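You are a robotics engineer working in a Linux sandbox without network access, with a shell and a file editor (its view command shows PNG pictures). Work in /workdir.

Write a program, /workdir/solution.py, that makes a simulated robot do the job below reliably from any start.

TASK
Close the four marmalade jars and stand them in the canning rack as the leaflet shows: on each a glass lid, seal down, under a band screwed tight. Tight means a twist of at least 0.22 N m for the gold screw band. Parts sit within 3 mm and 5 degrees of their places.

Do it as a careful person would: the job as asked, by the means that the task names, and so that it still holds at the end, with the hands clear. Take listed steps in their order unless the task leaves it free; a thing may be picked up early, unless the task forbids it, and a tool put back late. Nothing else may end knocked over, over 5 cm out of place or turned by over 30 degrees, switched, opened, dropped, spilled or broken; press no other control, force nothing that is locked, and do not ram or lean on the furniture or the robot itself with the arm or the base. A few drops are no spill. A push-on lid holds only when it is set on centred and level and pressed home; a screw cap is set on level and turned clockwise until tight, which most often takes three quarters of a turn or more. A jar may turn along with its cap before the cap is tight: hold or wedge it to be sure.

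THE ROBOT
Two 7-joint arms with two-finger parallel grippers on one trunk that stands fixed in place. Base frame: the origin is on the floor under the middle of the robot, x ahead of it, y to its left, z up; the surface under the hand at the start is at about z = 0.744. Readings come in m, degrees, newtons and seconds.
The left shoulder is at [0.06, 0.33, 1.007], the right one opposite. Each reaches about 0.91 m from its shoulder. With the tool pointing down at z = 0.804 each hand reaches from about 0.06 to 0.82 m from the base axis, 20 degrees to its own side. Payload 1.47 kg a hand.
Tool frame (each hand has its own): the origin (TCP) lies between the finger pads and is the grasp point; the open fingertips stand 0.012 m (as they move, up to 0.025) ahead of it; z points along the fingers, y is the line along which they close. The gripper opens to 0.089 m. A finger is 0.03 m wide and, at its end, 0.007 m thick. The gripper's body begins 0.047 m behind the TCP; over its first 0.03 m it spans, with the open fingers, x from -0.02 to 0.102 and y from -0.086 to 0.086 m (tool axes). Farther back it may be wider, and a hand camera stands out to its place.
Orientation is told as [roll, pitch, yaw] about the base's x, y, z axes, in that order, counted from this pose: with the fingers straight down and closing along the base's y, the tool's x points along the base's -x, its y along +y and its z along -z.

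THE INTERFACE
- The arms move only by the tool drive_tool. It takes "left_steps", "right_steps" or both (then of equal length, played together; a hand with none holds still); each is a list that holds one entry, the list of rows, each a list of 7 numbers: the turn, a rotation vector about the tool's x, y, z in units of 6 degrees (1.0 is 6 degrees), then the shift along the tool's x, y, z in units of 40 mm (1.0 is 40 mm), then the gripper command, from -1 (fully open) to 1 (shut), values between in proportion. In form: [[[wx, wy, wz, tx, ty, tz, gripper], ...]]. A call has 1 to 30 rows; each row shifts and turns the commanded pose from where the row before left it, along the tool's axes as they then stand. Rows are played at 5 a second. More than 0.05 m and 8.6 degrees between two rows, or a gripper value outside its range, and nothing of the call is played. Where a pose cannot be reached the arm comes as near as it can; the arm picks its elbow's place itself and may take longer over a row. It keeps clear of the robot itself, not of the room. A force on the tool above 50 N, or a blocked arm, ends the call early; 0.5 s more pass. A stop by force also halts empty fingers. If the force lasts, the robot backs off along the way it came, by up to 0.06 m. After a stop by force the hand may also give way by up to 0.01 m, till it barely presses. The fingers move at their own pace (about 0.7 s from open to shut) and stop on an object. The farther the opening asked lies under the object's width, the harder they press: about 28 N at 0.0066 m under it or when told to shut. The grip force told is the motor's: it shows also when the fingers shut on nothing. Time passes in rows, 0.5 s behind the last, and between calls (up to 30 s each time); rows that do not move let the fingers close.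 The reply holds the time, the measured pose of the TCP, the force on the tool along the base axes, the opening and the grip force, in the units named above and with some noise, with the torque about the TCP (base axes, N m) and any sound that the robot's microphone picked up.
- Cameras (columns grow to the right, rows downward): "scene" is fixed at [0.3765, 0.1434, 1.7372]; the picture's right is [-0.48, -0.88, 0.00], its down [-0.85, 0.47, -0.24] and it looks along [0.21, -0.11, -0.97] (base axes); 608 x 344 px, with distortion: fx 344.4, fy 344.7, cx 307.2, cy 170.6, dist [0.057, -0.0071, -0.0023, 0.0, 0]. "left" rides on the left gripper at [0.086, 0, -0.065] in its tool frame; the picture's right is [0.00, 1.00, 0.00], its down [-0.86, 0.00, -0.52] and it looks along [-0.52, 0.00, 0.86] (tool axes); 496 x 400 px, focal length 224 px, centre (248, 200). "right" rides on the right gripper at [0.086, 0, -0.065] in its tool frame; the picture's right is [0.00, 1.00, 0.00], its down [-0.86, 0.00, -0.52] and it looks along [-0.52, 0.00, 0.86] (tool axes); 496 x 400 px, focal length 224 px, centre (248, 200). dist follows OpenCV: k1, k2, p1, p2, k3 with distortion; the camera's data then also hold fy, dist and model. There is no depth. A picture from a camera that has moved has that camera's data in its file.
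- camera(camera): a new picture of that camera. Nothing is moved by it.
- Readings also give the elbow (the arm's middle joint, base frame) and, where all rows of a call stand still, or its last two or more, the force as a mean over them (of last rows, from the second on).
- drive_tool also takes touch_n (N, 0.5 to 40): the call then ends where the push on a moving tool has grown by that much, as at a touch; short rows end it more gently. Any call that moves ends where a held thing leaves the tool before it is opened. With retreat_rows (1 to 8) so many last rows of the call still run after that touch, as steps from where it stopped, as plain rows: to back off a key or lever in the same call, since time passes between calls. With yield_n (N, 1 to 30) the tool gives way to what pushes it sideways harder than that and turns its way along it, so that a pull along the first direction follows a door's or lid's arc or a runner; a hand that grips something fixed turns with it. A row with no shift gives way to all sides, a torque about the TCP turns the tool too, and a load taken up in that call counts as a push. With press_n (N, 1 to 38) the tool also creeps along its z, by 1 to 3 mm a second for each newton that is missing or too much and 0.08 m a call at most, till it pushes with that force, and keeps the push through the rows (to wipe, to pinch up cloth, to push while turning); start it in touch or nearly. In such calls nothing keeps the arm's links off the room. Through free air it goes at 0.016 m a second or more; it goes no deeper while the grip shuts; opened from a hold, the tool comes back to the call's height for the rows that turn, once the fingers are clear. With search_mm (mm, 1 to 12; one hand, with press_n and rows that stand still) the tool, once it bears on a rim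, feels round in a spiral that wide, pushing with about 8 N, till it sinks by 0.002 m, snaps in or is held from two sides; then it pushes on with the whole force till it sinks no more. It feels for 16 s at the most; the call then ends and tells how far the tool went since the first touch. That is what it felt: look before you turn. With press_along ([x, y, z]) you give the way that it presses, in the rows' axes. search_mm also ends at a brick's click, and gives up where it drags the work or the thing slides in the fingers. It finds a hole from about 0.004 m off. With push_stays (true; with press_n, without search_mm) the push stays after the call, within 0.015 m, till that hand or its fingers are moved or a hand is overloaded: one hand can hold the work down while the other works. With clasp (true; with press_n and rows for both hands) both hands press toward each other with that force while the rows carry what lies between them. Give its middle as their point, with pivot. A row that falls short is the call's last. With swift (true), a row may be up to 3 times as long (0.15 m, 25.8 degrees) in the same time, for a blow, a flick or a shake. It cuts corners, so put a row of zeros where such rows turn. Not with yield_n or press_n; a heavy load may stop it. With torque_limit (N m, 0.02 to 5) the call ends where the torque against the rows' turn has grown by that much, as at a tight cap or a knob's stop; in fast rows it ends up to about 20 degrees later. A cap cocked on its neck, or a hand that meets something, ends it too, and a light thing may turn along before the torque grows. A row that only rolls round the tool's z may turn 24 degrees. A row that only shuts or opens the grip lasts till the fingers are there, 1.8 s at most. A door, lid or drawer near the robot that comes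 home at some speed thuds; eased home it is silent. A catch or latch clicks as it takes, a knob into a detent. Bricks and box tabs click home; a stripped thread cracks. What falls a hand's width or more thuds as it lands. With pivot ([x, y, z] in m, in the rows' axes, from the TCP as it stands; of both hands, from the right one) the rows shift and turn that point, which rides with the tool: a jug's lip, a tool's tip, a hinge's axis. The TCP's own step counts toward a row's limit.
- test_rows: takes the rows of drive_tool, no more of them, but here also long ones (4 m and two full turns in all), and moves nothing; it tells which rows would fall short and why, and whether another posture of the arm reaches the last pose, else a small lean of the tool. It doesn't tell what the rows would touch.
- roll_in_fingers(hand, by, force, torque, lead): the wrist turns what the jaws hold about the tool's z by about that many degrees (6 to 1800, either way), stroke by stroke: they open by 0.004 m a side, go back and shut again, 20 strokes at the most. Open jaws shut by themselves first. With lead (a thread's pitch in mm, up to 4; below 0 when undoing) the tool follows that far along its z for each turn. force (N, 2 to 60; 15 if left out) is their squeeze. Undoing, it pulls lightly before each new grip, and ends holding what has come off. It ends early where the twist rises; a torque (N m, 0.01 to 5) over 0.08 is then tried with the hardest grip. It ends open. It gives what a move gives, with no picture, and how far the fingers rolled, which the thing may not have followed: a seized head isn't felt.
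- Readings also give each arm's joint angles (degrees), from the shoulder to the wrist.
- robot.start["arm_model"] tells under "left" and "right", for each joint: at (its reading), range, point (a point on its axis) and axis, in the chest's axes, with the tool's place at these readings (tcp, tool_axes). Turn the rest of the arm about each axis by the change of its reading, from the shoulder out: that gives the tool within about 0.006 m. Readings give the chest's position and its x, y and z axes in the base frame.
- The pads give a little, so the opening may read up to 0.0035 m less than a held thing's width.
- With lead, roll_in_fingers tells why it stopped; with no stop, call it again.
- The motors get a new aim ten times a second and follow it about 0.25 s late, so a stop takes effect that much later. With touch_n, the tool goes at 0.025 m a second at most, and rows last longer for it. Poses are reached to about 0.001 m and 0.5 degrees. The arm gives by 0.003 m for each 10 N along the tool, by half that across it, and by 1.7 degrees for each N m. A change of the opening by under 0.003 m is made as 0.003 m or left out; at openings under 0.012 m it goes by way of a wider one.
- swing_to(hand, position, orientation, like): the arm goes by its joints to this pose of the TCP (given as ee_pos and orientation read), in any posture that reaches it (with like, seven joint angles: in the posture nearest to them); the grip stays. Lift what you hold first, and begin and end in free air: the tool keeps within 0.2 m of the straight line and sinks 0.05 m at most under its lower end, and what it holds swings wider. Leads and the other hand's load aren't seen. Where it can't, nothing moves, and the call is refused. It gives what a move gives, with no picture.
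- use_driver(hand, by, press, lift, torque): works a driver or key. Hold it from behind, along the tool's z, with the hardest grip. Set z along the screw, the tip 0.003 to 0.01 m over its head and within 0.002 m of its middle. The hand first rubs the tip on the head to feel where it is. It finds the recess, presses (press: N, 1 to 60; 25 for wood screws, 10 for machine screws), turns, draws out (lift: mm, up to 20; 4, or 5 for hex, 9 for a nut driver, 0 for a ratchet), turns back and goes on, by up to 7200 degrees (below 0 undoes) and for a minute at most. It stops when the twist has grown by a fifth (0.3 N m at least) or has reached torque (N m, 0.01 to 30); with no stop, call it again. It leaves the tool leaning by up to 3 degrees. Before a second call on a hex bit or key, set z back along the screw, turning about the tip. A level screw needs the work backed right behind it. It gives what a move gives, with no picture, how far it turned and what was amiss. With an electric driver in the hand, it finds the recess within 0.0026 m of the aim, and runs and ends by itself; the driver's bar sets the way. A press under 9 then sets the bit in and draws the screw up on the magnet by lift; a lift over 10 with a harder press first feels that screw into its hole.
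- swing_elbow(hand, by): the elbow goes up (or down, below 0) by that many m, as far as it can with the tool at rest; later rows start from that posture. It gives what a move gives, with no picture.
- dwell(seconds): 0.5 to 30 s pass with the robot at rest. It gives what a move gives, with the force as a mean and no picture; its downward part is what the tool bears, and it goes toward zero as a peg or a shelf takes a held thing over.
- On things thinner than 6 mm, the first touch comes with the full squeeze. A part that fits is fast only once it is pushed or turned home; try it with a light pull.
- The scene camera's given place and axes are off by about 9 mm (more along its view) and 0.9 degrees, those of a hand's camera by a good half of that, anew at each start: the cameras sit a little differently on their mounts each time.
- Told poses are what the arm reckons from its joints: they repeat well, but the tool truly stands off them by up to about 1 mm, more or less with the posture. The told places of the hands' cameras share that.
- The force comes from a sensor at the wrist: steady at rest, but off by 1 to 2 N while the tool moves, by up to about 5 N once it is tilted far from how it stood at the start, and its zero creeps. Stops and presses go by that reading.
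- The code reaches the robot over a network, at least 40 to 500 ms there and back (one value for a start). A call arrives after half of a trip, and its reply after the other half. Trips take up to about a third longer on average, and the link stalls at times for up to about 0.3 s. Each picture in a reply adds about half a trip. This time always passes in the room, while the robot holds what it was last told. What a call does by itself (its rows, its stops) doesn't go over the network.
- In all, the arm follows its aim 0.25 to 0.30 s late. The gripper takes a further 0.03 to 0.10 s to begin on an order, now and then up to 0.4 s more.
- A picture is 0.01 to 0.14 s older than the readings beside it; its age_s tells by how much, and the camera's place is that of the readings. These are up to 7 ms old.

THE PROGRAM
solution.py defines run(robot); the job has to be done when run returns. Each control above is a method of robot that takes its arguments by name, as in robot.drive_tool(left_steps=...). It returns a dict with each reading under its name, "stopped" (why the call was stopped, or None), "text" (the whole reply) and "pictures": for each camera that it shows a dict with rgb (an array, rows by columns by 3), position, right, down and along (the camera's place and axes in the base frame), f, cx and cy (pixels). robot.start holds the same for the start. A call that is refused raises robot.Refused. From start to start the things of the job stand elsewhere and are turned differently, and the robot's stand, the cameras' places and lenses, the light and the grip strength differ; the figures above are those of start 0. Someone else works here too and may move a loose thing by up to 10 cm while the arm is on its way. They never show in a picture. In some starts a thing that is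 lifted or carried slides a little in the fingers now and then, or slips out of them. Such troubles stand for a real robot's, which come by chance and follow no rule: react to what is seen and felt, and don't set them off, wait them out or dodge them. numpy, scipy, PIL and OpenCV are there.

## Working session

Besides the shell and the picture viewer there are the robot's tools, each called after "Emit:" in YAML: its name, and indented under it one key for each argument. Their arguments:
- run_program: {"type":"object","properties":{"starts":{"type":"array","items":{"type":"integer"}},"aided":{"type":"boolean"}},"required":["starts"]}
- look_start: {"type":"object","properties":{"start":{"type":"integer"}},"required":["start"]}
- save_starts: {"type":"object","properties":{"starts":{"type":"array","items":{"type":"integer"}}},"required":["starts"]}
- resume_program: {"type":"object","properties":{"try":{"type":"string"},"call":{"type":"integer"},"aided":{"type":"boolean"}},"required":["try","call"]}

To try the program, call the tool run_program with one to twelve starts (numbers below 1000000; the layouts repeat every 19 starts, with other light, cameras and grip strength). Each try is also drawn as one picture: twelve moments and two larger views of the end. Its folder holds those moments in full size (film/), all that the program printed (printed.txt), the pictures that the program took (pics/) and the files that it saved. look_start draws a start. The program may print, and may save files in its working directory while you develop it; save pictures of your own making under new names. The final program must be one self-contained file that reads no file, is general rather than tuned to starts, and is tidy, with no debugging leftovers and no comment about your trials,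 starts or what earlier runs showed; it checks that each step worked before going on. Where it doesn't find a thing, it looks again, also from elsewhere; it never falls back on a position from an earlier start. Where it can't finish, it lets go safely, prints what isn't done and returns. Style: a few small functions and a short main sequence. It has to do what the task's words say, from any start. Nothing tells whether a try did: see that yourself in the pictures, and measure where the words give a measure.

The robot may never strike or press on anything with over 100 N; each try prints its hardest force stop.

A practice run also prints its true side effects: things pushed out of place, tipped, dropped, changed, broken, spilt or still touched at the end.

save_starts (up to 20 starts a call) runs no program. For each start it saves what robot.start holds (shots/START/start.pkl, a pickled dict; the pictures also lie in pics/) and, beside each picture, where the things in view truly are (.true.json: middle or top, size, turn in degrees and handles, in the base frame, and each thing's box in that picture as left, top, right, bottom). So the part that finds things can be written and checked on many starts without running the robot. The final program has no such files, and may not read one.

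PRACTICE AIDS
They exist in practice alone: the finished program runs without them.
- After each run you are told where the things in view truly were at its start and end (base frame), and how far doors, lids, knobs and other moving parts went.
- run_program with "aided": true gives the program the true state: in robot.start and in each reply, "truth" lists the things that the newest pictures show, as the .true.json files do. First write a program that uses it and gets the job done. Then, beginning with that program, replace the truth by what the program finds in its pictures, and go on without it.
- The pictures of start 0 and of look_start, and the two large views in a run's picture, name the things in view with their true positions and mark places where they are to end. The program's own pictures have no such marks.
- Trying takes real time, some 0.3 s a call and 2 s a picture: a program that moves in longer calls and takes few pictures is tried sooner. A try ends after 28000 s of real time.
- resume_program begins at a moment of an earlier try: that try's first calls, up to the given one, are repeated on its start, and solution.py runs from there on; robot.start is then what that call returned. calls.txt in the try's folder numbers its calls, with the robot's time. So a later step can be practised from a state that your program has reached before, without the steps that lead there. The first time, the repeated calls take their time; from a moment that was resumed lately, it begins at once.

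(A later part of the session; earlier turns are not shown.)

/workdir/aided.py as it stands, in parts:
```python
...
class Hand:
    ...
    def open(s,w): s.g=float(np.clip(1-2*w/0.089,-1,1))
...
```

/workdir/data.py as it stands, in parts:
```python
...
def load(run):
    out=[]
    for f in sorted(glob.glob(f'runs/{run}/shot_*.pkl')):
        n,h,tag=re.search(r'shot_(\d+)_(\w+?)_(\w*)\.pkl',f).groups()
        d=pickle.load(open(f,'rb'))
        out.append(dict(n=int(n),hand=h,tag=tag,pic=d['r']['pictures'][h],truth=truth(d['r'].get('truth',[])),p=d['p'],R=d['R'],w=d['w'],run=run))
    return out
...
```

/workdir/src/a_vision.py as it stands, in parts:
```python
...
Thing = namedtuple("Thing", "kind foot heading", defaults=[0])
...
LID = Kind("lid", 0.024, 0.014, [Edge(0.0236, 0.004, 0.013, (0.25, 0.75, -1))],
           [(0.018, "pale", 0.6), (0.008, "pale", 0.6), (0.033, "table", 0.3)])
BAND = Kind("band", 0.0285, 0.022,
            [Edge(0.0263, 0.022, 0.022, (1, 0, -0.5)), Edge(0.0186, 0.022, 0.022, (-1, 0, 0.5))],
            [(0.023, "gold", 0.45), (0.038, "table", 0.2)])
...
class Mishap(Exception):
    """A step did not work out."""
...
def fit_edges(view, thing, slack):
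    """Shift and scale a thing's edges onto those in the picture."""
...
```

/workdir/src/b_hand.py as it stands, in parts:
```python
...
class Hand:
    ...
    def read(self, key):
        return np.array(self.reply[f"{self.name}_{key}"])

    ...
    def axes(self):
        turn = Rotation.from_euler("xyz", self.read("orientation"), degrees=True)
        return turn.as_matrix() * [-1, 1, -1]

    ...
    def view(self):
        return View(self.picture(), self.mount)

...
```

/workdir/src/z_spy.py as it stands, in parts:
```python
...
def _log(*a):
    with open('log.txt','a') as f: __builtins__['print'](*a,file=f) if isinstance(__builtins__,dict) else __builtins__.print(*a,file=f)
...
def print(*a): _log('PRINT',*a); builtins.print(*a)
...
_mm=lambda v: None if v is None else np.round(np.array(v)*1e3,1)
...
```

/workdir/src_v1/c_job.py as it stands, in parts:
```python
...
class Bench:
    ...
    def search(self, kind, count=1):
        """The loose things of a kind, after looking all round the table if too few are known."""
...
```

Emit:
run_program:
  starts: [107,108,122,128,112,113,114,115,116,117,118,141]
  aided: true

```text
start 107: the program ran to its end; ended at 1365 s after 827 calls; force stops 0; side effects: none; picture: runs/029_start107/film.png
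truly, at the start (base frame, m): canning rack middle [0.682, 0.009, 0.76], turned -95.0 degrees; marmalade jar middle [0.661, 0.32, 0.773], turned -82.0 degrees; glass jar lid middle [0.489, 0.033, 0.74], turned -90.0 degrees; marmalade jar middle [0.722, 0.219, 0.773], turned -78.0 degrees; glass jar lid middle [0.647, 0.198, 0.74], turned -99.0 degrees; marmalade jar middle [0.739, -0.167, 0.773], turned -95.0 degrees; glass jar lid middle [0.49, 0.104, 0.74], turned -86.0 degrees; marmalade jar middle [0.792, -0.262, 0.773], turned -90.0 degrees; glass jar lid middle [0.553, 0.196, 0.74], turned -84.0 degrees; gold screw band middle [0.486, -0.044, 0.744], turned -100.0 degrees; gold screw band middle [0.628, -0.175, 0.744], turned -69.0 degrees; gold screw band middle [0.611, -0.283, 0.744], turned -116.0 degrees; gold screw band middle [0.499, -0.19, 0.744], turned -79.0 degrees
truly, at the end (base frame, m): canning rack middle [0.682, 0.009, 0.76], turned -95.0 degrees; marmalade jar middle [0.639, 0.058, 0.777], turned 112.0 degrees; glass jar lid middle [0.731, 0.052, 0.819], turned 157.0 degrees; marmalade jar middle [0.725, -0.042, 0.777], turned 87.0 degrees; glass jar lid middle [0.631, -0.033, 0.819], turned 151.0 degrees; marmalade jar middle [0.732, 0.052, 0.777], turned 180.0 degrees; glass jar lid middle [0.726, -0.042, 0.819], turned 113.0 degrees; marmalade jar middle [0.631, -0.033, 0.777], turned -179.0 degrees; glass jar lid middle [0.639, 0.059, 0.819], turned 153.0 degrees; gold screw band middle [0.732, 0.052, 0.816], turned 44.0 degrees; gold screw band middle [0.639, 0.058, 0.816], turned 78.0 degrees; gold screw band middle [0.631, -0.033, 0.816], turned 18.0 degrees; gold screw band middle [0.725, -0.042, 0.816], turned -49.0 degrees
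close_next_jar: the closed jar is not where it was
close_next_jar: the closed jar slipped out of the fingers
close_next_jar: the closed jar slipped out of the fingers
All four jars are closed and stand in the rack.

start 108: the program ran to its end; ended at 1025 s after 541 calls; force stops 0; side effects: none; picture: runs/029_start108/film.png
truly, at the start (base frame, m): canning rack middle [0.697, -0.041, 0.766], turned -91.0 degrees; marmalade jar middle [0.711, 0.252, 0.779], turned -139.0 degrees; glass jar lid middle [0.544, 0.026, 0.746], turned -108.0 degrees; marmalade jar middle [0.733, 0.133, 0.779], turned -94.0 degrees; glass jar lid middle [0.629, 0.165, 0.746], turned -81.0 degrees; marmalade jar middle [0.685, -0.212, 0.779], turned -72.0 degrees; glass jar lid middle [0.461, 0.118, 0.746], turned -84.0 degrees; marmalade jar middle [0.688, -0.334, 0.779], turned -101.0 degrees; glass jar lid middle [0.558, 0.223, 0.746], turned -87.0 degrees; gold screw band middle [0.465, -0.031, 0.75], turned -97.0 degrees; gold screw band middle [0.598, -0.207, 0.75], turned -88.0 degrees; gold screw band middle [0.509, -0.303, 0.75], turned -62.0 degrees; gold screw band middle [0.485, -0.173, 0.75], turned -126.0 degrees
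truly, at the end (base frame, m): canning rack middle [0.697, -0.041, 0.766], turned -91.0 degrees; marmalade jar middle [0.652, 0.007, 0.783], turned 54.0 degrees; glass jar lid middle [0.65, -0.085, 0.825], turned 70.0 degrees; marmalade jar middle [0.743, -0.088, 0.783], turned 103.0 degrees; glass jar lid middle [0.652, 0.008, 0.825], turned 161.0 degrees; marmalade jar middle [0.744, 0.005, 0.783], turned 168.0 degrees; glass jar lid middle [0.744, 0.004, 0.825], turned 147.0 degrees; marmalade jar middle [0.65, -0.086, 0.783], turned 165.0 degrees; glass jar lid middle [0.743, -0.088, 0.825], turned 137.0 degrees; gold screw band middle [0.744, 0.005, 0.823], turned 41.0 degrees; gold screw band middle [0.652, 0.007, 0.823], turned 54.0 degrees; gold screw band middle [0.65, -0.086, 0.823], turned 67.0 degrees; gold screw band middle [0.743, -0.088, 0.823], turned 5.0 degrees
All four jars are closed and stand in the rack.

start 122: the program ran to its end; ended at 1020 s after 586 calls; force stops 0; side effects: none; picture: runs/029_start122/film.png
truly, at the start (base frame, m): canning rack middle [0.713, -0.091, 0.768], turned -83.0 degrees; marmalade jar middle [0.781, 0.169, 0.781], turned -72.0 degrees; glass jar lid middle [0.5, -0.064, 0.748], turned -67.0 degrees; marmalade jar middle [0.694, 0.103, 0.781], turned -96.0 degrees; glass jar lid middle [0.607, 0.064, 0.748], turned -87.0 degrees; marmalade jar middle [0.786, -0.271, 0.781], turned -69.0 degrees; glass jar lid middle [0.537, 0.027, 0.748], turned -97.0 degrees; marmalade jar middle [0.755, -0.423, 0.781], turned -83.0 degrees; glass jar lid middle [0.497, 0.13, 0.748], turned -104.0 degrees; gold screw band middle [0.543, -0.136, 0.752], turned -83.0 degrees; gold screw band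 middle [0.704, -0.272, 0.752], turned -79.0 degrees; gold screw band middle [0.628, -0.394, 0.752], turned -91.0 degrees; gold screw band middle [0.458, -0.183, 0.752], turned -95.0 degrees
truly, at the end (base frame, m): canning rack middle [0.713, -0.091, 0.768], turned -83.0 degrees; marmalade jar middle [0.661, -0.051, 0.785], turned 117.0 degrees; glass jar lid middle [0.755, -0.039, 0.827], turned 147.0 degrees; marmalade jar middle [0.755, -0.04, 0.785], turned 101.0 degrees; glass jar lid middle [0.673, -0.143, 0.827], turned 143.0 degrees; marmalade jar middle [0.766, -0.131, 0.785], turned 180.0 degrees; glass jar lid middle [0.766, -0.131, 0.827], turned 117.0 degrees; marmalade jar middle [0.673, -0.144, 0.785], turned -172.0 degrees; glass jar lid middle [0.661, -0.051, 0.827], turned 116.0 degrees; gold screw band middle [0.766, -0.131, 0.825], turned 91.0 degrees; gold screw band middle [0.661, -0.051, 0.825], turned 51.0 degrees; gold screw band middle [0.673, -0.144, 0.825], turned 31.0 degrees; gold screw band middle [0.755, -0.04, 0.825], turned 37.0 degrees
close_next_jar: the jar is not where it was
All four jars are closed and stand in the rack.

start 128: the program ran to its end; ended at 982 s after 543 calls; force stops 0; side effects: none; picture: runs/029_start128/film.png
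truly, at the start (base frame, m): canning rack middle [0.724, -0.065, 0.759], turned -82.0 degrees; marmalade jar middle [0.73, 0.243, 0.772], turned -79.0 degrees; glass jar lid middle [0.544, -0.002, 0.739], turned -70.0 degrees; marmalade jar middle [0.829, 0.117, 0.772], turned -106.0 degrees; glass jar lid middle [0.731, 0.113, 0.739], turned -83.0 degrees; marmalade jar middle [0.734, -0.255, 0.772], turned -91.0 degrees; glass jar lid middle [0.459, 0.02, 0.739], turned -64.0 degrees; marmalade jar middle [0.757, -0.374, 0.772], turned -90.0 degrees; glass jar lid middle [0.537, 0.194, 0.739], turned -96.0 degrees; gold screw band middle [0.523, -0.118, 0.743], turned -60.0 degrees; gold screw band middle [0.628, -0.246, 0.743], turned -75.0 degrees; gold screw band middle [0.518, -0.301, 0.743], turned -78.0 degrees; gold screw band middle [0.541, -0.201, 0.743], turned -87.0 degrees
truly, at the end (base frame, m): canning rack middle [0.724, -0.065, 0.759], turned -82.0 degrees; marmalade jar middle [0.765, -0.013, 0.776], turned 105.0 degrees; glass jar lid middle [0.777, -0.106, 0.818], turned 132.0 degrees; marmalade jar middle [0.777, -0.106, 0.776], turned 80.0 degrees; glass jar lid middle [0.685, -0.117, 0.818], turned 136.0 degrees; marmalade jar middle [0.673, -0.026, 0.776], turned 140.0 degrees; glass jar lid middle [0.765, -0.012, 0.818], turned -177.0 degrees; marmalade jar middle [0.685, -0.117, 0.776], turned 173.0 degrees; glass jar lid middle [0.673, -0.026, 0.818], turned 125.0 degrees; gold screw band middle [0.765, -0.013, 0.816], turned 68.0 degrees; gold screw band middle [0.685, -0.117, 0.816], turned 38.0 degrees; gold screw band middle [0.673, -0.026, 0.816], turned 47.0 degrees; gold screw band middle [0.777, -0.106, 0.816], turned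 36.0 degrees
close_next_jar: the jar is not between the fingers
All four jars are closed and stand in the rack.

start 112: the program ran to its end; ended at 995 s after 557 calls; force stops 0; side effects: none; picture: runs/029_start112/film.png
truly, at the start (base frame, m): canning rack middle [0.656, -0.007, 0.777], turned -89.0 degrees; marmalade jar middle [0.788, 0.276, 0.79], turned -92.0 degrees; glass jar lid middle [0.5, 0.026, 0.757], turned -80.0 degrees; marmalade jar middle [0.691, 0.178, 0.79], turned -129.0 degrees; glass jar lid middle [0.592, 0.17, 0.757], turned -102.0 degrees; marmalade jar middle [0.766, -0.188, 0.79], turned -106.0 degrees; glass jar lid middle [0.406, -0.003, 0.757], turned -60.0 degrees; marmalade jar middle [0.713, -0.286, 0.79], turned -87.0 degrees; glass jar lid middle [0.468, 0.151, 0.757], turned -60.0 degrees; gold screw band middle [0.502, -0.056, 0.761], turned -85.0 degrees; gold screw band middle [0.676, -0.198, 0.761], turned -75.0 degrees; gold screw band middle [0.555, -0.299, 0.761], turned -79.0 degrees; gold screw band middle [0.498, -0.184, 0.761], turned -115.0 degrees
truly, at the end (base frame, m): canning rack middle [0.656, -0.007, 0.777], turned -89.0 degrees; marmalade jar middle [0.612, -0.054, 0.794], turned 88.0 degrees; glass jar lid middle [0.609, 0.041, 0.836], turned 101.0 degrees; marmalade jar middle [0.704, 0.041, 0.794], turned 57.0 degrees; glass jar lid middle [0.612, -0.055, 0.836], turned 141.0 degrees; marmalade jar middle [0.609, 0.04, 0.794], turned 165.0 degrees; glass jar lid middle [0.704, 0.042, 0.836], turned -152.0 degrees; marmalade jar middle [0.704, -0.053, 0.794], turned -177.0 degrees; glass jar lid middle [0.704, -0.052, 0.836], turned 159.0 degrees; gold screw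 band middle [0.612, -0.054, 0.833], turned 132.0 degrees; gold screw band middle [0.609, 0.04, 0.833], turned 50.0 degrees; gold screw band middle [0.704, -0.053, 0.833], turned 52.0 degrees; gold screw band middle [0.704, 0.041, 0.833], turned 17.0 degrees
close_next_jar: the lid slipped out of the fingers
All four jars are closed and stand in the rack.

start 113: the program ran to its end; ended at 908 s after 562 calls; force stops 0; side effects: none; picture: runs/029_start113/film.png
truly, at the start (base frame, m): canning rack middle [0.728, -0.102, 0.769], turned -99.0 degrees; marmalade jar middle [0.865, 0.177, 0.782], turned -121.0 degrees; glass jar lid middle [0.525, -0.047, 0.749], turned -106.0 degrees; marmalade jar middle [0.737, 0.116, 0.782], turned -127.0 degrees; glass jar lid middle [0.644, 0.094, 0.749], turned -99.0 degrees; marmalade jar middle [0.795, -0.299, 0.782], turned -72.0 degrees; glass jar lid middle [0.506, 0.034, 0.749], turned -73.0 degrees; marmalade jar middle [0.794, -0.413, 0.782], turned -75.0 degrees; glass jar lid middle [0.573, 0.152, 0.749], turned -72.0 degrees; gold screw band middle [0.522, -0.141, 0.753], turned -72.0 degrees; gold screw band middle [0.646, -0.27, 0.753], turned -94.0 degrees; gold screw band middle [0.559, -0.322, 0.753], turned -106.0 degrees; gold screw band middle [0.498, -0.229, 0.753], turned -75.0 degrees
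truly, at the end (base frame, m): canning rack middle [0.728, -0.102, 0.769], turned -99.0 degrees; marmalade jar middle [0.689, -0.048, 0.786], turned 74.0 degrees; glass jar lid middle [0.782, -0.061, 0.828], turned 107.0 degrees; marmalade jar middle [0.782, -0.062, 0.786], turned 66.0 degrees; glass jar lid middle [0.677, -0.141, 0.828], turned 127.0 degrees; marmalade jar middle [0.769, -0.154, 0.786], turned -176.0 degrees; glass jar lid middle [0.768, -0.154, 0.828], turned 165.0 degrees; marmalade jar middle [0.677, -0.141, 0.786], turned -160.0 degrees; glass jar lid middle [0.689, -0.048, 0.828], turned 167.0 degrees; gold screw band middle [0.782, -0.062, 0.826], turned 43.0 degrees; gold screw band middle [0.689, -0.048, 0.826], turned 38.0 degrees; gold screw band middle [0.677, -0.141, 0.826], turned 26.0 degrees; gold screw band middle [0.769, -0.154, 0.826], turned 58.0 degrees
close_next_jar: the lid is not between the fingers
All four jars are closed and stand in the rack.

start 114: the program ran to its end; ended at 917 s after 515 calls; force stops 0; side effects: none; picture: runs/029_start114/film.png
truly, at the start (base frame, m): canning rack middle [0.706, -0.035, 0.766], turned -96.0 degrees; marmalade jar middle [0.775, 0.251, 0.778], turned -105.0 degrees; glass jar lid middle [0.531, 0.022, 0.745], turned -80.0 degrees; marmalade jar middle [0.739, 0.131, 0.778], turned -102.0 degrees; glass jar lid middle [0.641, 0.142, 0.745], turned -110.0 degrees; marmalade jar middle [0.702, -0.222, 0.778], turned -84.0 degrees; glass jar lid middle [0.451, 0.034, 0.745], turned -117.0 degrees; marmalade jar middle [0.795, -0.227, 0.778], turned -73.0 degrees; glass jar lid middle [0.669, 0.272, 0.745], turned -103.0 degrees; gold screw band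 middle [0.528, -0.057, 0.749], turned -96.0 degrees; gold screw band middle [0.598, -0.209, 0.749], turned -93.0 degrees; gold screw band middle [0.564, -0.313, 0.749], turned -84.0 degrees; gold screw band middle [0.443, -0.088, 0.749], turned -77.0 degrees
truly, at the end (base frame, m): canning rack middle [0.706, -0.035, 0.766], turned -96.0 degrees; marmalade jar middle [0.666, 0.016, 0.782], turned 92.0 degrees; glass jar lid middle [0.747, -0.086, 0.824], turned 109.0 degrees; marmalade jar middle [0.757, 0.007, 0.782], turned 134.0 degrees; glass jar lid middle [0.666, 0.017, 0.824], turned 127.0 degrees; marmalade jar middle [0.747, -0.086, 0.782], turned 167.0 degrees; glass jar lid middle [0.758, 0.007, 0.824], turned 127.0 degrees; marmalade jar middle [0.656, -0.077, 0.782], turned -175.0 degrees; glass jar lid middle [0.656, -0.077, 0.824], turned 121.0 degrees; gold screw band middle [0.666, 0.016, 0.822], turned 4.0 degrees; gold screw band middle [0.747, -0.086, 0.822], turned 35.0 degrees; gold screw band middle [0.656, -0.077, 0.822], turned 44.0 degrees; gold screw band middle [0.757, 0.007, 0.822], turned 69.0 degrees
All four jars are closed and stand in the rack.

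start 115: the program ran to its end; ended at 1101 s after 519 calls; force stops 0; side effects: none; picture: runs/029_start115/film.png
truly, at the start (base frame, m): canning rack middle [0.709, -0.073, 0.77], turned -99.0 degrees; marmalade jar middle [0.892, 0.177, 0.782], turned -118.0 degrees; glass jar lid middle [0.516, -0.003, 0.749], turned -103.0 degrees; marmalade jar middle [0.77, 0.107, 0.782], turned -125.0 degrees; glass jar lid middle [0.669, 0.104, 0.749], turned -114.0 degrees; marmalade jar middle [0.719, -0.259, 0.782], turned -89.0 degrees; glass jar lid middle [0.569, 0.07, 0.749], turned -85.0 degrees; marmalade jar middle [0.704, -0.354, 0.782], turned -87.0 degrees; glass jar lid middle [0.683, 0.235, 0.749], turned -64.0 degrees; gold screw band middle [0.501, -0.097, 0.753], turned -102.0 degrees; gold screw band middle [0.611, -0.228, 0.753], turned -107.0 degrees; gold screw band middle [0.59, -0.369, 0.753], turned -89.0 degrees; gold screw band middle [0.476, -0.181, 0.753], turned -85.0 degrees
truly, at the end (base frame, m): canning rack middle [0.709, -0.073, 0.77], turned -99.0 degrees; marmalade jar middle [0.655, -0.112, 0.786], turned 72.0 degrees; glass jar lid middle [0.763, -0.033, 0.828], turned 131.0 degrees; marmalade jar middle [0.763, -0.033, 0.786], turned 77.0 degrees; glass jar lid middle [0.67, -0.02, 0.828], turned 126.0 degrees; marmalade jar middle [0.747, -0.127, 0.786], turned -164.0 degrees; glass jar lid middle [0.748, -0.126, 0.828], turned 127.0 degrees; marmalade jar middle [0.67, -0.02, 0.786], turned -163.0 degrees; glass jar lid middle [0.655, -0.112, 0.828], turned 154.0 degrees; gold screw band middle [0.763, -0.033, 0.826], turned 39.0 degrees; gold screw band middle [0.67, -0.02, 0.826], turned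 43.0 degrees; gold screw band middle [0.655, -0.112, 0.826], turned 35.0 degrees; gold screw band middle [0.747, -0.127, 0.826], turned 33.0 degrees
All four jars are closed and stand in the rack.

start 116: the program ran to its end; ended at 1288 s after 649 calls; force stops 0; side effects: none; picture: runs/029_start116/film.png
truly, at the start (base frame, m): canning rack middle [0.691, 0.004, 0.768], turned -89.0 degrees; marmalade jar middle [0.759, 0.308, 0.781], turned -135.0 degrees; glass jar lid middle [0.518, 0.033, 0.748], turned -74.0 degrees; marmalade jar middle [0.727, 0.181, 0.781], turned -93.0 degrees; glass jar lid middle [0.642, 0.19, 0.748], turned -56.0 degrees; marmalade jar middle [0.786, -0.173, 0.781], turned -58.0 degrees; glass jar lid middle [0.527, 0.118, 0.748], turned -94.0 degrees; marmalade jar middle [0.753, -0.31, 0.781], turned -83.0 degrees; glass jar lid middle [0.646, 0.313, 0.748], turned -63.0 degrees; gold screw band middle [0.481, -0.05, 0.752], turned -89.0 degrees; gold screw band middle [0.67, -0.171, 0.752], turned -79.0 degrees; gold screw band middle [0.601, -0.255, 0.752], turned -101.0 degrees; gold screw band middle [0.459, -0.131, 0.752], turned -100.0 degrees
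truly, at the end (base frame, m): canning rack middle [0.691, 0.004, 0.768], turned -89.0 degrees; marmalade jar middle [0.647, -0.043, 0.785], turned 101.0 degrees; glass jar lid middle [0.739, -0.042, 0.827], turned 103.0 degrees; marmalade jar middle [0.739, 0.052, 0.785], turned 102.0 degrees; glass jar lid middle [0.645, 0.052, 0.827], turned -180.0 degrees; marmalade jar middle [0.739, -0.041, 0.785], turned -162.0 degrees; glass jar lid middle [0.738, 0.052, 0.827], turned 126.0 degrees; marmalade jar middle [0.645, 0.051, 0.785], turned -163.0 degrees; glass jar lid middle [0.646, -0.044, 0.827], turned -150.0 degrees; gold screw band middle [0.739, 0.052, 0.825], turned 43.0 degrees; gold screw band middle [0.647, -0.043, 0.825], turned 100.0 degrees; gold screw band middle [0.645, 0.051, 0.825], turned 34.0 degrees; gold screw band middle [0.739, -0.041, 0.825], turned 13.0 degrees
close_next_jar: the lid slipped out of the fingers
close_next_jar: the closed jar slipped out of the fingers
All four jars are closed and stand in the rack.

start 117: the program ran to its end; ended at 912 s after 549 calls; force stops 0; side effects: none; picture: runs/029_start117/film.png
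truly, at the start (base frame, m): canning rack middle [0.683, -0.048, 0.762], turned -85.0 degrees; marmalade jar middle [0.779, 0.241, 0.775], turned -73.0 degrees; glass jar lid middle [0.516, -0.006, 0.742], turned -110.0 degrees; marmalade jar middle [0.691, 0.157, 0.775], turned -107.0 degrees; glass jar lid middle [0.566, 0.14, 0.742], turned -106.0 degrees; marmalade jar middle [0.699, -0.222, 0.775], turned -100.0 degrees; glass jar lid middle [0.401, -0.035, 0.742], turned -85.0 degrees; marmalade jar middle [0.712, -0.338, 0.775], turned -84.0 degrees; glass jar lid middle [0.599, 0.21, 0.742], turned -87.0 degrees; gold screw band middle [0.479, -0.086, 0.746], turned -81.0 degrees; gold screw band middle [0.577, -0.219, 0.746], turned -89.0 degrees; gold screw band middle [0.587, -0.3, 0.746], turned -111.0 degrees; gold screw band middle [0.473, -0.227, 0.746], turned -92.0 degrees
truly, at the end (base frame, m): canning rack middle [0.683, -0.048, 0.762], turned -85.0 degrees; marmalade jar middle [0.639, -0.099, 0.779], turned 108.0 degrees; glass jar lid middle [0.639, -0.098, 0.821], turned 56.0 degrees; marmalade jar middle [0.725, 0.005, 0.779], turned 96.0 degrees; glass jar lid middle [0.732, -0.09, 0.821], turned 115.0 degrees; marmalade jar middle [0.732, -0.09, 0.779], turned 153.0 degrees; glass jar lid middle [0.726, 0.005, 0.821], turned 146.0 degrees; marmalade jar middle [0.631, -0.004, 0.779], turned -162.0 degrees; glass jar lid middle [0.631, -0.005, 0.821], turned 145.0 degrees; gold screw band middle [0.725, 0.005, 0.819], turned 57.0 degrees; gold screw band middle [0.631, -0.004, 0.819], turned 44.0 degrees; gold screw band middle [0.639, -0.099, 0.819], turned 6.0 degrees; gold screw band middle [0.732, -0.09, 0.819], turned 34.0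 degrees
close_next_jar: the band slipped out of the fingers
All four jars are closed and stand in the rack.

start 118: the program ran to its end; ended at 897 s after 522 calls; force stops 0; side effects: none; picture: runs/029_start118/film.png
truly, at the start (base frame, m): canning rack middle [0.654, -0.016, 0.763], turned -92.0 degrees; marmalade jar middle [0.753, 0.262, 0.776], turned -125.0 degrees; glass jar lid middle [0.497, 0.009, 0.743], turned -72.0 degrees; marmalade jar middle [0.754, 0.175, 0.776], turned -86.0 degrees; glass jar lid middle [0.635, 0.148, 0.743], turned -90.0 degrees; marmalade jar middle [0.708, -0.214, 0.776], turned -91.0 degrees; glass jar lid middle [0.473, 0.113, 0.743], turned -111.0 degrees; marmalade jar middle [0.775, -0.339, 0.776], turned -49.0 degrees; glass jar lid middle [0.526, 0.235, 0.743], turned -117.0 degrees; gold screw band middle [0.451, -0.071, 0.747], turned -98.0 degrees; gold screw band middle [0.597, -0.202, 0.747], turned -85.0 degrees; gold screw band middle [0.617, -0.353, 0.747], turned -68.0 degrees; gold screw band middle [0.493, -0.186, 0.747], turned -66.0 degrees
truly, at the end (base frame, m): canning rack middle [0.654, -0.016, 0.763], turned -92.0 degrees; marmalade jar middle [0.609, 0.034, 0.78], turned 65.0 degrees; glass jar lid middle [0.605, -0.061, 0.822], turned -115.0 degrees; marmalade jar middle [0.7, -0.064, 0.78], turned 148.0 degrees; glass jar lid middle [0.608, 0.033, 0.822], turned 148.0 degrees; marmalade jar middle [0.702, 0.029, 0.78], turned -174.0 degrees; glass jar lid middle [0.702, 0.03, 0.822], turned 126.0 degrees; marmalade jar middle [0.605, -0.061, 0.78], turned -131.0 degrees; glass jar lid middle [0.7, -0.064, 0.822], turned 106.0 degrees; gold screw band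 middle [0.702, 0.029, 0.819], turned 44.0 degrees; gold screw band middle [0.609, 0.034, 0.819], turned 58.0 degrees; gold screw band middle [0.605, -0.061, 0.819], turned 73.0 degrees; gold screw band middle [0.7, -0.064, 0.819], turned 67.0 degrees
All four jars are closed and stand in the rack.

start 141: the program ran to its end; ended at 945 s after 548 calls; force stops 0; side effects: none; picture: runs/029_start141/film.png
truly, at the start (base frame, m): canning rack middle [0.713, -0.091, 0.758], turned -83.0 degrees; marmalade jar middle [0.781, 0.169, 0.771], turned -72.0 degrees; glass jar lid middle [0.5, -0.064, 0.738], turned -67.0 degrees; marmalade jar middle [0.694, 0.103, 0.771], turned -96.0 degrees; glass jar lid middle [0.607, 0.064, 0.738], turned -87.0 degrees; marmalade jar middle [0.786, -0.271, 0.771], turned -69.0 degrees; glass jar lid middle [0.537, 0.027, 0.738], turned -97.0 degrees; marmalade jar middle [0.755, -0.423, 0.771], turned -83.0 degrees; glass jar lid middle [0.497, 0.13, 0.738], turned -104.0 degrees; gold screw band middle [0.543, -0.136, 0.742], turned -83.0 degrees; gold screw band middle [0.704, -0.272, 0.742], turned -79.0 degrees; gold screw band middle [0.628, -0.394, 0.742], turned -91.0 degrees; gold screw band middle [0.458, -0.183, 0.742], turned -95.0 degrees
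truly, at the end (base frame, m): canning rack middle [0.713, -0.091, 0.758], turned -83.0 degrees; marmalade jar middle [0.766, -0.132, 0.775], turned 122.0 degrees; glass jar lid middle [0.755, -0.039, 0.817], turned 157.0 degrees; marmalade jar middle [0.755, -0.039, 0.775], turned 106.0 degrees; glass jar lid middle [0.673, -0.143, 0.817], turned 139.0 degrees; marmalade jar middle [0.662, -0.049, 0.775], turned -167.0 degrees; glass jar lid middle [0.766, -0.132, 0.817], turned 128.0 degrees; marmalade jar middle [0.673, -0.143, 0.775], turned -173.0 degrees; glass jar lid middle [0.661, -0.05, 0.817], turned 114.0 degrees; gold screw band middle [0.766, -0.132, 0.815], turned -1.0 degrees; gold screw band middle [0.662, -0.049, 0.815], turned 44.0 degrees; gold screw band middle [0.673, -0.143, 0.815], turned 31.0 degrees; gold screw band middle [0.755, -0.039, 0.815], turned 37.0 degrees
All four jars are closed and stand in the rack.
```

```bash
cd /workdir && ./S 029 | cut -c1-230 | head -80; ls runs/029_start107 | grep -v shot_ | head
```

```text
== 029_start107 ey 0.36 {'jar': (-1.1, 7.1), 'lid': (0.0, 0.3), 'band': (-0.6, 2.2), 'clos': (-0.0, 0.3), 'lidd': (0.1, 0.1)}
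    285 close_next_jar: the closed jar is not where it was | r 446.9 hold_jar.confirm [0.3435, -0.0879, 0.8926] [0.0, 30.2, -75.1]
    409 close_next_jar: the closed jar slipped out of the fingers | r 623.2 stand_in_rack.carry [0.4796, -0.1029, 0.8428] [-0.1, 29.9, -123.7]
    579 close_next_jar: the closed jar slipped out of the fingers | r 844.7 stand_in_rack.carry [0.4506, -0.1029, 0.8419] [0.1, 30.1, -105.0]
== 029_start108 ey 0.36 {'jar': (-0.0, 0.3), 'lid': (-0.1, 0.9), 'band': (-0.4, 0.0), 'clos': (-0.4, 1.4)}
== 029_start112 ey 0.4 {'jar': (-0.2, 0.5), 'lid': (-0.1, 2.7), 'band': (-0.5, -0.0), 'clos': (-0.3, 0.4)}
    373 close_next_jar: the lid slipped out of the fingers | l 578.6 put_on_lid.set_on_jar.carry [0.3442, 0.06, 0.8841] [0.1, 0.1, 89.8]
    553 search h: [0.0016, 0.0011, -0.0006]']
== 029_start113 ey 0.35 {'jar': (-0.1, 1.4), 'lid': (-0.1, 0.2), 'band': (-0.3, 5.0), 'clos': (0.1, 20.6)}
    128 search : [-0.0003, 0.0003, -0.0059]']
    375 close_next_jar: the lid is not between the fingers | l 545.0 put_on_lid.set_on_jar.pick.take [0.5735, 0.1513, 0.7693] [0.2, -0.2, 86.1]
== 029_start114 ey 0.35 {'jar': (0.1, 0.5), 'lid': (1.0, 1.6), 'band': (-0.5, 0.0), 'clos': (-0.2, 0.1)}
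== 029_start115 ey 0.36 {'jar': (-0.7, 0.2), 'lid': (-0.0, 1.5), 'band': (-0.5, -0.2), 'clos': (-0.4, 0.2)}
== 029_start116 ey 0.36 {'jar': (-0.3, 1.6), 'lid': (-0.1, 0.4), 'band': (-0.5, 4.4), 'clos': (0.1, 20.1)}
    369 close_next_jar: the lid slipped out of the fingers | l 673.2 put_on_lid.set_on_jar.carry [0.5692, 0.1546, 0.788] [-0.2, 0.1, 91.2]
    653 close_next_jar: the closed jar slipped out of the fingers | r 1135.1 stand_in_rack.carry [0.465, -0.0981, 0.8576] [-0.1, 30.4, -115.2]
== 029_start117 ey 0.41 {'jar': (0.1, 0.4), 'lid': (-0.1, 0.3), 'band': (-0.4, -0.2), 'clos': (-0.6, 0.2)}
    534 close_next_jar: the band slipped out of the fingers | r 767.1 put_on_band.set_on_jar.carry [0.5024, -0.1958, 0.7796] [-0.1, -0.3, -71.0]
== 029_start118 ey 0.38 {'jar': (-0.1, 0.4), 'lid': (0.1, 0.2), 'band': (-0.3, 5.0), 'clos': (-0.0, 1.3)}
== 029_start122 ey 0.37 {'jar': (-0.3, 0.1), 'lid': (0.1, 0.8), 'band': (-0.4, 0.6), 'clos': (-0.1, 0.4)}
    225 close_next_jar: the jar is not where it was | l 356.5 fetch_jar.pick.confirm [0.7879, 0.2235, 0.8851] [0.1, 30.3, 167.4]
== 029_start128 ey 0.35 {'jar': (-0.0, 8.2), 'lid': (0.2, 2.3), 'band': (-0.5, 0.1), 'clos': (0.1, 0.5)}
    206 close_next_jar: the jar is not between the fingers | r 337.6 fetch_jar.pick.take [0.7267, -0.2553, 0.7955] [-0.4, 30.3, -174.1]
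== 029_start141 ey 0.37 {'jar': (0.1, 0.3), 'lid': (-0.2, 0.1), 'band': (-0.6, 4.5), 'clos': (-0.2, 0.9)}
calls.txt
film
film.png
log.txt
pics
printed.txt
solution.py
```

View /workdir/runs/029_start107/film.png

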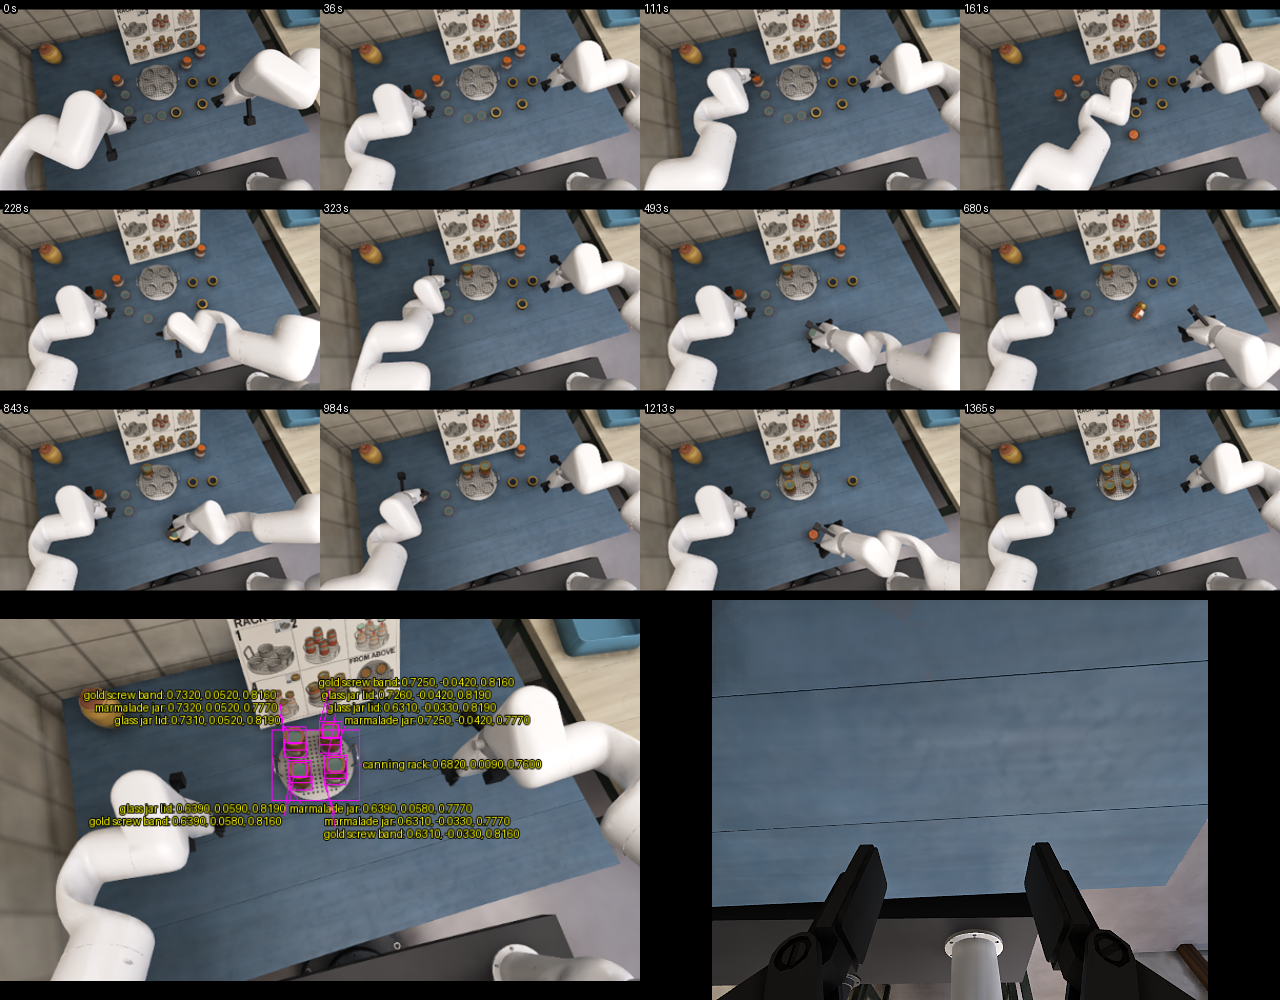

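```bash
cd /workdir && for s in 112 117 118; do grep -nE "^l .* ey 0\.(38|39|4)" runs/029_start$s/log.txt | sed -E 's/ F \[.*\] Tz.* ey/ ey/' | cut -c1-200 | head -12; echo; done; sed -n 275,286p runs/029_start107/log.txt | cut -c1-260
```

```text
182:l 295.1 stand_in_rack.carry.make_room.rest.rise.move [0.3113, 0.0603, 0.9307] [-0.1, -44.6, -90.9] ey 0.38 [31, -29, 0, 160, 64, 43, 74]  
533:l 828.5 put_on_lid.set_on_jar.pick.move [0.3, 0.0617, 0.8839] [-0.2, 20.0, 86.2] ey 0.4 [62, -24, -21, 158, 14, 32, -63]  
534:l 829.4 put_on_lid.set_on_jar.pick.confirm [0.3, 0.0618, 0.884] [-0.2, 20.0, 86.2] ey 0.4 [62, -24, -21, 158, 14, 32, -63]  
543:l 839.4 put_on_lid.set_on_jar.carry [0.347, 0.0667, 0.8872] [0.2, 19.8, 90.0] ey 0.38 [65, -18, -29, 152, 14, 33, -64]  
544:l 840.3 put_on_lid.set_on_jar.confirm [0.3468, 0.0669, 0.8871] [0.2, 19.9, 90.0] ey 0.38 [65, -18, -29, 152, 14, 33, -64]  

76:l 142.3 fetch_jar.set_on_work_spot.rest.rise.move [0.3675, 0.0639, 0.914] [-0.3, 30.1, 139.2] ey 0.41 [61, -24, -26, 160, -33, 14, 24]  

354:l 535.0 fetch_jar.set_on_work_spot.rest.rise.move [0.3386, 0.0043, 0.9165] [-0.4, 30.2, 130.2] ey 0.38 [67, -19, -22, 157, -24, 12, 18]  

r 436.0 hold_jar.move [0.3966, -0.0734, 0.8819] [0.0, 30.1, -75.1] F [0.6, 0.6, 0.1] Tz 0.0 0.08 w 0.0779 ey -0.37 [96, -12, -70, 142, 29, 40, -100]  
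l 439.6 hold_jar.move [0.3731, 0.0541, 0.8771] [-0.2, -45.2, -90.1] F [-0.9, 1.4, 0.3] Tz 0.08 0.11 w 0.0844 ey 0.33 [29, -8, -2, 150, 74, 41, 56]  
r 440.5 hold_jar.confirm [0.3966, -0.0739, 0.8815] [0.0, 30.1, -75.2] F [0.8, 0.0, -0.3] Tz 0.02 0.09 w 0.0779 ey -0.37 [96, -12, -70, 142, 29, 40, -100]  
LOOK 43 hold_jar.confirm (' jar', [0.376, 0.0, 0.773], 114.0, 0) (' lid', [0.376, 0.0, 0.815], 143.0, 0) ('band', [0.378, -0.061, 0.744], 103.0, 0)
r 442.6 hold_jar.confirm.move [0.45, -0.0586, 0.892] [0.0, 30.0, -75.1] F [1.0, 0.4, -0.3] Tz 0.03 0.11 w 0.0779 ey -0.24 [93, 15, -73, 127, 54, 59, -117]  
r 443.4 hold_jar.confirm [0.4496, -0.0588, 0.8918] [0.0, 30.1, -75.2] F [0.9, 0.2, -0.4] Tz 0.05 0.1 w 0.0779 ey -0.24 [93, 15, -73, 127, 54, 59, -117]  
LOOK 44 hold_jar.confirm ('band', [0.378, -0.061, 0.744], 103.0, 0)
r 446.1 hold_jar.confirm.move [0.3433, -0.0879, 0.8927] [0.1, 30.2, -75.1] F [1.2, -0.1, 0.1] Tz 0.08 0.13 w 0.0779 ey -0.44 [81, -27, -54, 153, 13, 37, -86]  
r 446.9 hold_jar.confirm [0.3435, -0.0879, 0.8926] [0.0, 30.2, -75.1] F [0.9, -0.1, -0.3] Tz 0.09 0.1 w 0.0779 ey -0.44 [81, -27, -54, 153, 13, 37, -86]  
LOOK 45 hold_jar.confirm ('band', [0.378, -0.061, 0.744], 103.0, 0)
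PRINT close_next_jar: the closed jar is not where it was
r 448.4 back_off.release.set_fingers [0.3435, -0.0879, 0.8926] [0.0, 30.2, -75.1] F [0.9, 0.0, -0.3] Tz 0.08 0.1 w 0.0779 ey -0.44 [81, -27, -54, 153, 13, 37, -86]  
```

```bash
cd /workdir && sed -n 243,274p runs/029_start107/log.txt | sed -E 's/ ey \S+ \[[^]]*\]//' | cut -c1-240
```

```text
r 378.8 put_on_band.set_on_jar.pick.move [0.4989, -0.1919, 0.8664] [0.2, 0.0, -72.3] F [0.9, 0.1, -0.2] Tz 0.0 0.0 w 0.072  
r 379.6 put_on_band.set_on_jar.pick.confirm [0.4989, -0.1918, 0.8664] [0.2, 0.0, -72.3] F [0.8, 0.0, -0.2] Tz 0.0 0.01 w 0.072  
LOOK 40 put_on_band.set_on_jar.pick.confirm ('band', [0.499, -0.19, 0.744], -79.0, 0)
r 381.5 put_on_band.set_on_jar.pick.reach_down.lower.line_up.move [0.4992, -0.1913, 0.7891] [-0.3, 0.0, -72.2] F [0.7, 0.0, -0.1] Tz 0.0 0.0 w 0.072  
r 382.7 put_on_band.set_on_jar.pick.reach_down.lower.line_up.move [0.4986, -0.1908, 0.7805] [0.4, 0.2, -72.2] F [0.9, 0.0, -0.2] Tz -0.01 0.01 w 0.072  
r 384.9 put_on_band.set_on_jar.pick.reach_down.lower [0.4983, -0.1904, 0.7588] [0.3, 0.1, -72.2] F [1.1, 0.0, -0.3] Tz 0.0 0.0 w 0.072  
r 385.7 put_on_band.set_on_jar.pick.take [0.4983, -0.1904, 0.759] [0.4, 0.1, -72.2] F [1.1, -0.1, -0.2] Tz -0.01 0.01 w 0.072  
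LOOK 41 put_on_band.set_on_jar.pick.take ('band', [0.499, -0.19, 0.744], -79.0, 0)
r 387.4 put_on_band.set_on_jar.pick.take.grip.set_fingers [0.4986, -0.1905, 0.7592] [0.4, 0.1, -72.2] F [1.1, 0.0, -0.1] Tz 0.0 0.0 w 0.0563  
SIGHT ('band', array([-0. ,  0.2, 26.5]), None, None)
r 390.7 put_on_band.set_on_jar.carry [0.3945, -0.0559, 0.8676] [-0.4, 0.2, -70.4] F [0.9, 0.0, -0.3] Tz 0.0 0.01 w 0.0563  
r 391.6 put_on_band.set_on_jar.confirm [0.3945, -0.0561, 0.8674] [-0.4, 0.2, -70.5] F [0.8, 0.0, -0.3] Tz 0.0 0.01 w 0.0563  
LOOK 42 put_on_band.set_on_jar.confirm (' jar', [0.373, -0.001, 0.773], -115.0, 0) (' lid', [0.374, 0.0, 0.815], -87.0, 0) ('band', [0.394, -0.055, 0.852], -78.0, 1)
SIGHT ('band', array([ 0.6,  0.2, 26.2]), array([-0.5, -0. , 27.7]), array([-0. ,  0.2, 26.5]))
r 394.3 put_on_band.set_on_jar.place.move [0.3735, 0.001, 0.867] [0.0, -0.1, -69.9] F [0.5, 0.0, -0.2] Tz -0.01 0.0 w 0.0563  
r 395.6 put_on_band.set_on_jar.place.lower.line_up.move [0.3739, -0.0007, 0.8617] [0.0, -0.1, -70.0] F [0.6, 0.0, -0.2] Tz 0.0 0.0 w 0.0563  
r 396.8 put_on_band.set_on_jar.place.lower.line_up.move [0.3734, 0.0008, 0.8546] [0.0, -0.1, -70.0] F [0.7, 0.0, -0.2] Tz -0.01 0.01 w 0.0563  
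r 399.3 put_on_band.set_on_jar.place.lower [0.374, 0.0012, 0.8354] [0.0, -0.1, -70.0] F [0.7, -0.2, 0.4] Tz -0.01 0.01 w 0.056 stopped in row 9 (right hand): the force on the tool changed by as much as was asked 
PLACE ('band', np.float64(2.2), array([ 3.737e+02, -2.000e-01,  8.055e+02]), array([0.5, 0.9, 2.2]))
r 400.4 put_on_band.set_on_jar.release.set_fingers [0.3739, 0.0012, 0.8354] [0.0, -0.1, -70.0] F [0.6, -0.3, 0.0] Tz -0.01 0.01 w 0.072  
r 403.0 put_on_band.line_up.move [0.3748, 0.0005, 0.8391] [0.1, -0.1, -5.9] F [0.8, -0.1, -0.2] Tz 0.0 0.0 w 0.072  
r 404.2 put_on_band.line_up.move [0.3732, -0.0002, 0.8298] [0.0, -0.1, -5.4] F [0.7, -0.9, 0.2] Tz 0.0 0.01 w 0.0724  
r 406.0 put_on_band.grip.set_fingers [0.3732, -0.0002, 0.8303] [-0.2, -0.1, -5.5] F [0.5, -1.0, -0.1] Tz 0.0 0.0 w 0.0605  
r 410.6 put_on_band [0.3748, 0.0023, 0.8294] [-0.5, -0.3, 98.4] F [1.6, 0.5, 5.5] Tz -0.01 0.06 w 0.0605  
r 412.1 put_on_band.release.set_fingers [0.3748, 0.0023, 0.8296] [-0.6, -0.2, 98.3] F [0.8, 0.2, -0.2] Tz -0.01 0.0 w 0.072  
r 416.1 put_on_band.line_up.move [0.3734, 0.0004, 0.8298] [-0.3, -0.8, -125.5] F [0.6, 0.3, -0.2] Tz -0.01 0.01 w 0.072  
r 419.9 put_on_band.line_up.move [0.3735, 0.0006, 0.8338] [-0.2, 0.6, -5.0] F [0.7, 0.2, -0.2] Tz -0.01 0.0 w 0.072  
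r 421.1 put_on_band.line_up.move [0.3752, 0.0026, 0.8308] [-0.3, 0.1, -5.5] F [0.8, 0.0, -0.3] Tz 0.0 0.0 w 0.072  
r 422.9 put_on_band.grip.set_fingers [0.3752, 0.0022, 0.8311] [0.2, 0.0, -5.5] F [0.7, -0.1, -0.2] Tz -0.01 0.01 w 0.0547  
r 427.5 put_on_band [0.3758, 0.0036, 0.8282] [-0.3, 0.1, 98.4] F [-0.1, -1.1, 6.7] Tz -0.01 0.04 w 0.0547  
r 429.0 put_on_band.release.set_fingers [0.3756, 0.0033, 0.8282] [-0.3, 0.0, 98.2] F [0.6, 0.0, -0.4] Tz -0.01 0.01 w 0.072  
r 430.4 put_on_band.rise.move [0.3747, 0.0023, 0.878] [0.3, 0.2, 98.8] F [0.3, 0.0, -0.4] Tz -0.01 0.0 w 0.072  
```

```bash
cd /workdir && cat runs/02[5-9]_*/log.txt | grep "put_on_band.grip" | sed -E 's/.* w (0\.[0-9]{3}).*/\1/' | sort | uniq -c; cat runs/02[7-9]_*/log.txt | grep "PLACE ('band'" | sed -E "s/.*float64\((-?[0-9]+)\..*/\1/" | sort -n | uniq -c; ls runs/029_start107/pics | sed -n 40,50p
```

```text
     21 0.054
     69 0.055
    139 0.056
     11 0.057
      1 0.060
      1 r 1049.0 put_on_band.grip.set_fingers [0.4049, -0.0041, 0.8319] [-0.3, 0.0, -8.7] F [0.5, 0.8, -0.6] Tz 0.0 0.02 w 0.0 ey -0.26 [28, 13, 16, 126, -6, 42, -124]  
      1 -1
     76 -0
     19 0
      1 1
      1 2
      1 3
      7 4
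      3 5
070_left.png
076_right.json
076_right.png
079_right.json
079_right.png
085_right.json
085_right.png
100_right.json
100_right.png
106_left.json
106_left.png
```

```bash
cd /workdir && cat > t11.py <<'E'
import glob,re,numpy as np
from numpy import array
rows=[]
for r in sorted(glob.glob('runs/02[5-9]_*')):
    L=open(r+'/log.txt').read().split('\n')
    for i,l in enumerate(L):
        if l.startswith("PLACE ('band'"):
            _,h,target,off=eval(l[6:])
            j=max(k for k in range(i) if L[k].startswith('LOOK'))
            things=eval('['+L[j].split('confirm ')[1].replace(') (','),(')+']')
            p=array(eval(re.search(r'\[.*?\]',L[j-1]).group(0)))*1e3
            s=[x for x in L[j:i] if x.startswith('SIGHT')][0]; _,seen,foot,seen0=eval(s[6:])
            try:
                band=array([t[1] for t in things if t[0]=='band' and t[1][2]>0.8][0])*1e3
                lid=array([t[1] for t in things if t[0]==' lid' and t[1][2]>0.8][0])*1e3
                jar=array([t[1] for t in things if t[0]==' jar'][0])*1e3
            except IndexError: continue
            if seen is None or seen0 is None: continue
            X=array([np.cos(np.radians(110)),np.sin(np.radians(110)),0]); Y=array([X[1],-X[0],0])
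            inh=(band-p)
            rows.append([h,inh@X-foot[0],inh@X-seen[0],inh@X-seen0[0],inh@Y,(target-lid)@X,(target-lid)@Y,(lid-jar)@X,(lid-jar)@Y,off@X,off@Y,seen[0]-seen0[0],seen[2]-seen0[2],seen[2]-foot[2]])
A=array(rows); np.set_printoptions(precision=2,suppress=True,linewidth=200)
print(len(A),'h inh-foot inh-seen inh-seen0 inhY tgtX tgtY lidX lidY offX offY slideX slideZ seenZ-footZ')
print(np.median(A,0)); print(A.std(0)); print(1.48*np.median(abs(A-np.median(A,0)),0))
print(A[A[:,0]>1.5])
tx=A[:,1]+A[:,5]+A[:,9]; print('total x',np.median(tx),1.48*np.median(abs(tx-np.median(tx))),np.sort(tx)[[0,1,2,3,-4,-3,-2,-1]])
tx=A[:,2]+A[:,5]+A[:,9]; print('total x seen',np.median(tx),tx.std())
tx=A[:,1]-A[:,11]+A[:,5]+A[:,9]; print('total x slide',np.median(tx),tx.std())
ty=A[:,4]+A[:,6]+A[:,10]; print('total y',np.median(ty),ty.std())
E
python3 t11.py
```

```text
121 h inh-foot inh-seen inh-seen0 inhY tgtX tgtY lidX lidY offX offY slideX slideZ seenZ-footZ
[-0.2   0.25  0.1   0.22  0.    0.08  0.15  0.    0.    0.05  0.03  0.1  -0.2  -0.9 ]
[1.61 0.66 0.63 0.59 0.47 0.52 0.52 0.6  0.6  0.56 0.51 0.43 0.3  0.85]
[0.3  0.66 0.72 0.59 0.52 0.54 0.56 0.51 0.51 0.56 0.47 0.44 0.3  0.89]
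[[ 5.    0.73 -0.57  0.33 -0.51  0.24  0.51  0.6   1.28 -0.38 -0.14  0.9  -0.3  -0.4 ]
 [ 5.2  -0.25 -0.45  0.05 -0.03  0.27  0.42  0.94  0.34  0.43  0.58  0.5   0.1   0.  ]
 [ 4.9   0.33  0.53  0.73  0.19  0.08 -0.5  -0.34  0.94 -0.1   0.28  0.2  -0.1  -0.3 ]
 [ 4.6   0.55  0.15 -0.05 -0.54 -0.5   1.09  0.    0.    0.78  0.5  -0.2  -0.2  -2.1 ]
 [ 4.9   0.65  0.05  0.65 -0.5  -0.38  0.18 -0.34  0.94 -0.32  0.31  0.6   0.2  -0.3 ]
 [ 5.2   0.01  0.91  0.51 -0.03 -0.22  0.03 -0.34  0.94  0.03  0.22 -0.4   0.   -0.5 ]
 [ 4.3   0.08  0.48  0.78  0.16 -0.32 -0.01  0.6   1.28  0.24  0.51  0.3  -0.3  -0.8 ]
 [ 3.7   0.65  0.15  0.55  1.16  0.21 -0.88  0.    0.    0.29 -0.21  0.4  -0.1  -1.4 ]
 [ 1.6   1.33  0.23  0.63 -0.04  0.09  0.35  0.    0.    0.11  0.57  0.4   0.   -1.9 ]
 [ 4.4  -0.2  -0.5  -0.   -0.36  0.34  0.23 -0.34  0.94  0.    0.    0.5  -0.8  -0.8 ]
 [ 2.2   1.7   0.6   1.2  -0.09 -0.09 -0.35  0.6   1.28  0.67  0.78  0.6  -0.3  -1.5 ]
 [ 5.    1.85  0.35  1.85 -0.01 -0.65  0.61  0.6   1.28 -0.25 -0.2   1.5  -0.1  -1.3 ]
 [ 4.9   1.46  1.26  1.86  0.32 -0.81  0.77 -0.34  0.94 -0.13  0.06  0.6  -0.1  -1.  ]
 [ 4.4  -0.73 -1.03 -0.63 -0.83  0.58  0.74  0.94  0.34  0.48 -0.15  0.4  -0.3  -0.2 ]
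 [ 5.    0.51  0.81  0.81 -0.41  0.31  0.32 -0.34  0.94 -0.38  0.18  0.   -0.2   0.6 ]
 [ 4.5  -0.46  0.04 -0.06  0.65  0.48 -0.15 -0.34  0.94  0.28  0.1  -0.1   0.1   0.3 ]]
total x 0.3259103427573201 0.596367705465518 [-1.53 -1.35 -1.1  -0.84  2.12  2.29  2.45  2.75]
total x seen 0.24346242505348792 0.7924584521748339
total x slide 0.17012483085089602 0.826560040927186
total y 0.13646294798636371 0.6894059582312184
```

```bash
cd /workdir && cat > src/x_cock.py <<'E'


_place0=place; _cnt={'band':0,'lid':0}
def place(hand, foot, gap):
    k=hand.load.kind
    if k not in (BAND, LID): return _place0(hand, foot, gap)
    _cnt[k.name]+=1
    off={'band':{2:0.0032,4:-0.0032},'lid':{}}[k.name].get(_cnt[k.name],0)
    h=_place0(hand, foot+off*hand.axes[:,0], gap)
    f=fit_edges(hand.view(), Thing(k, hand.load_foot), 0.12)
    _log('QUAL',k.name,off,_mm(h),round(f.quality,2),round(f.scale,3),_mm(f.foot-hand.load_foot))
    if off and f.quality<0.55: raise Mishap('askew')
    return h
E
./mk z_spy x_cock
```

```text
(no output)
```

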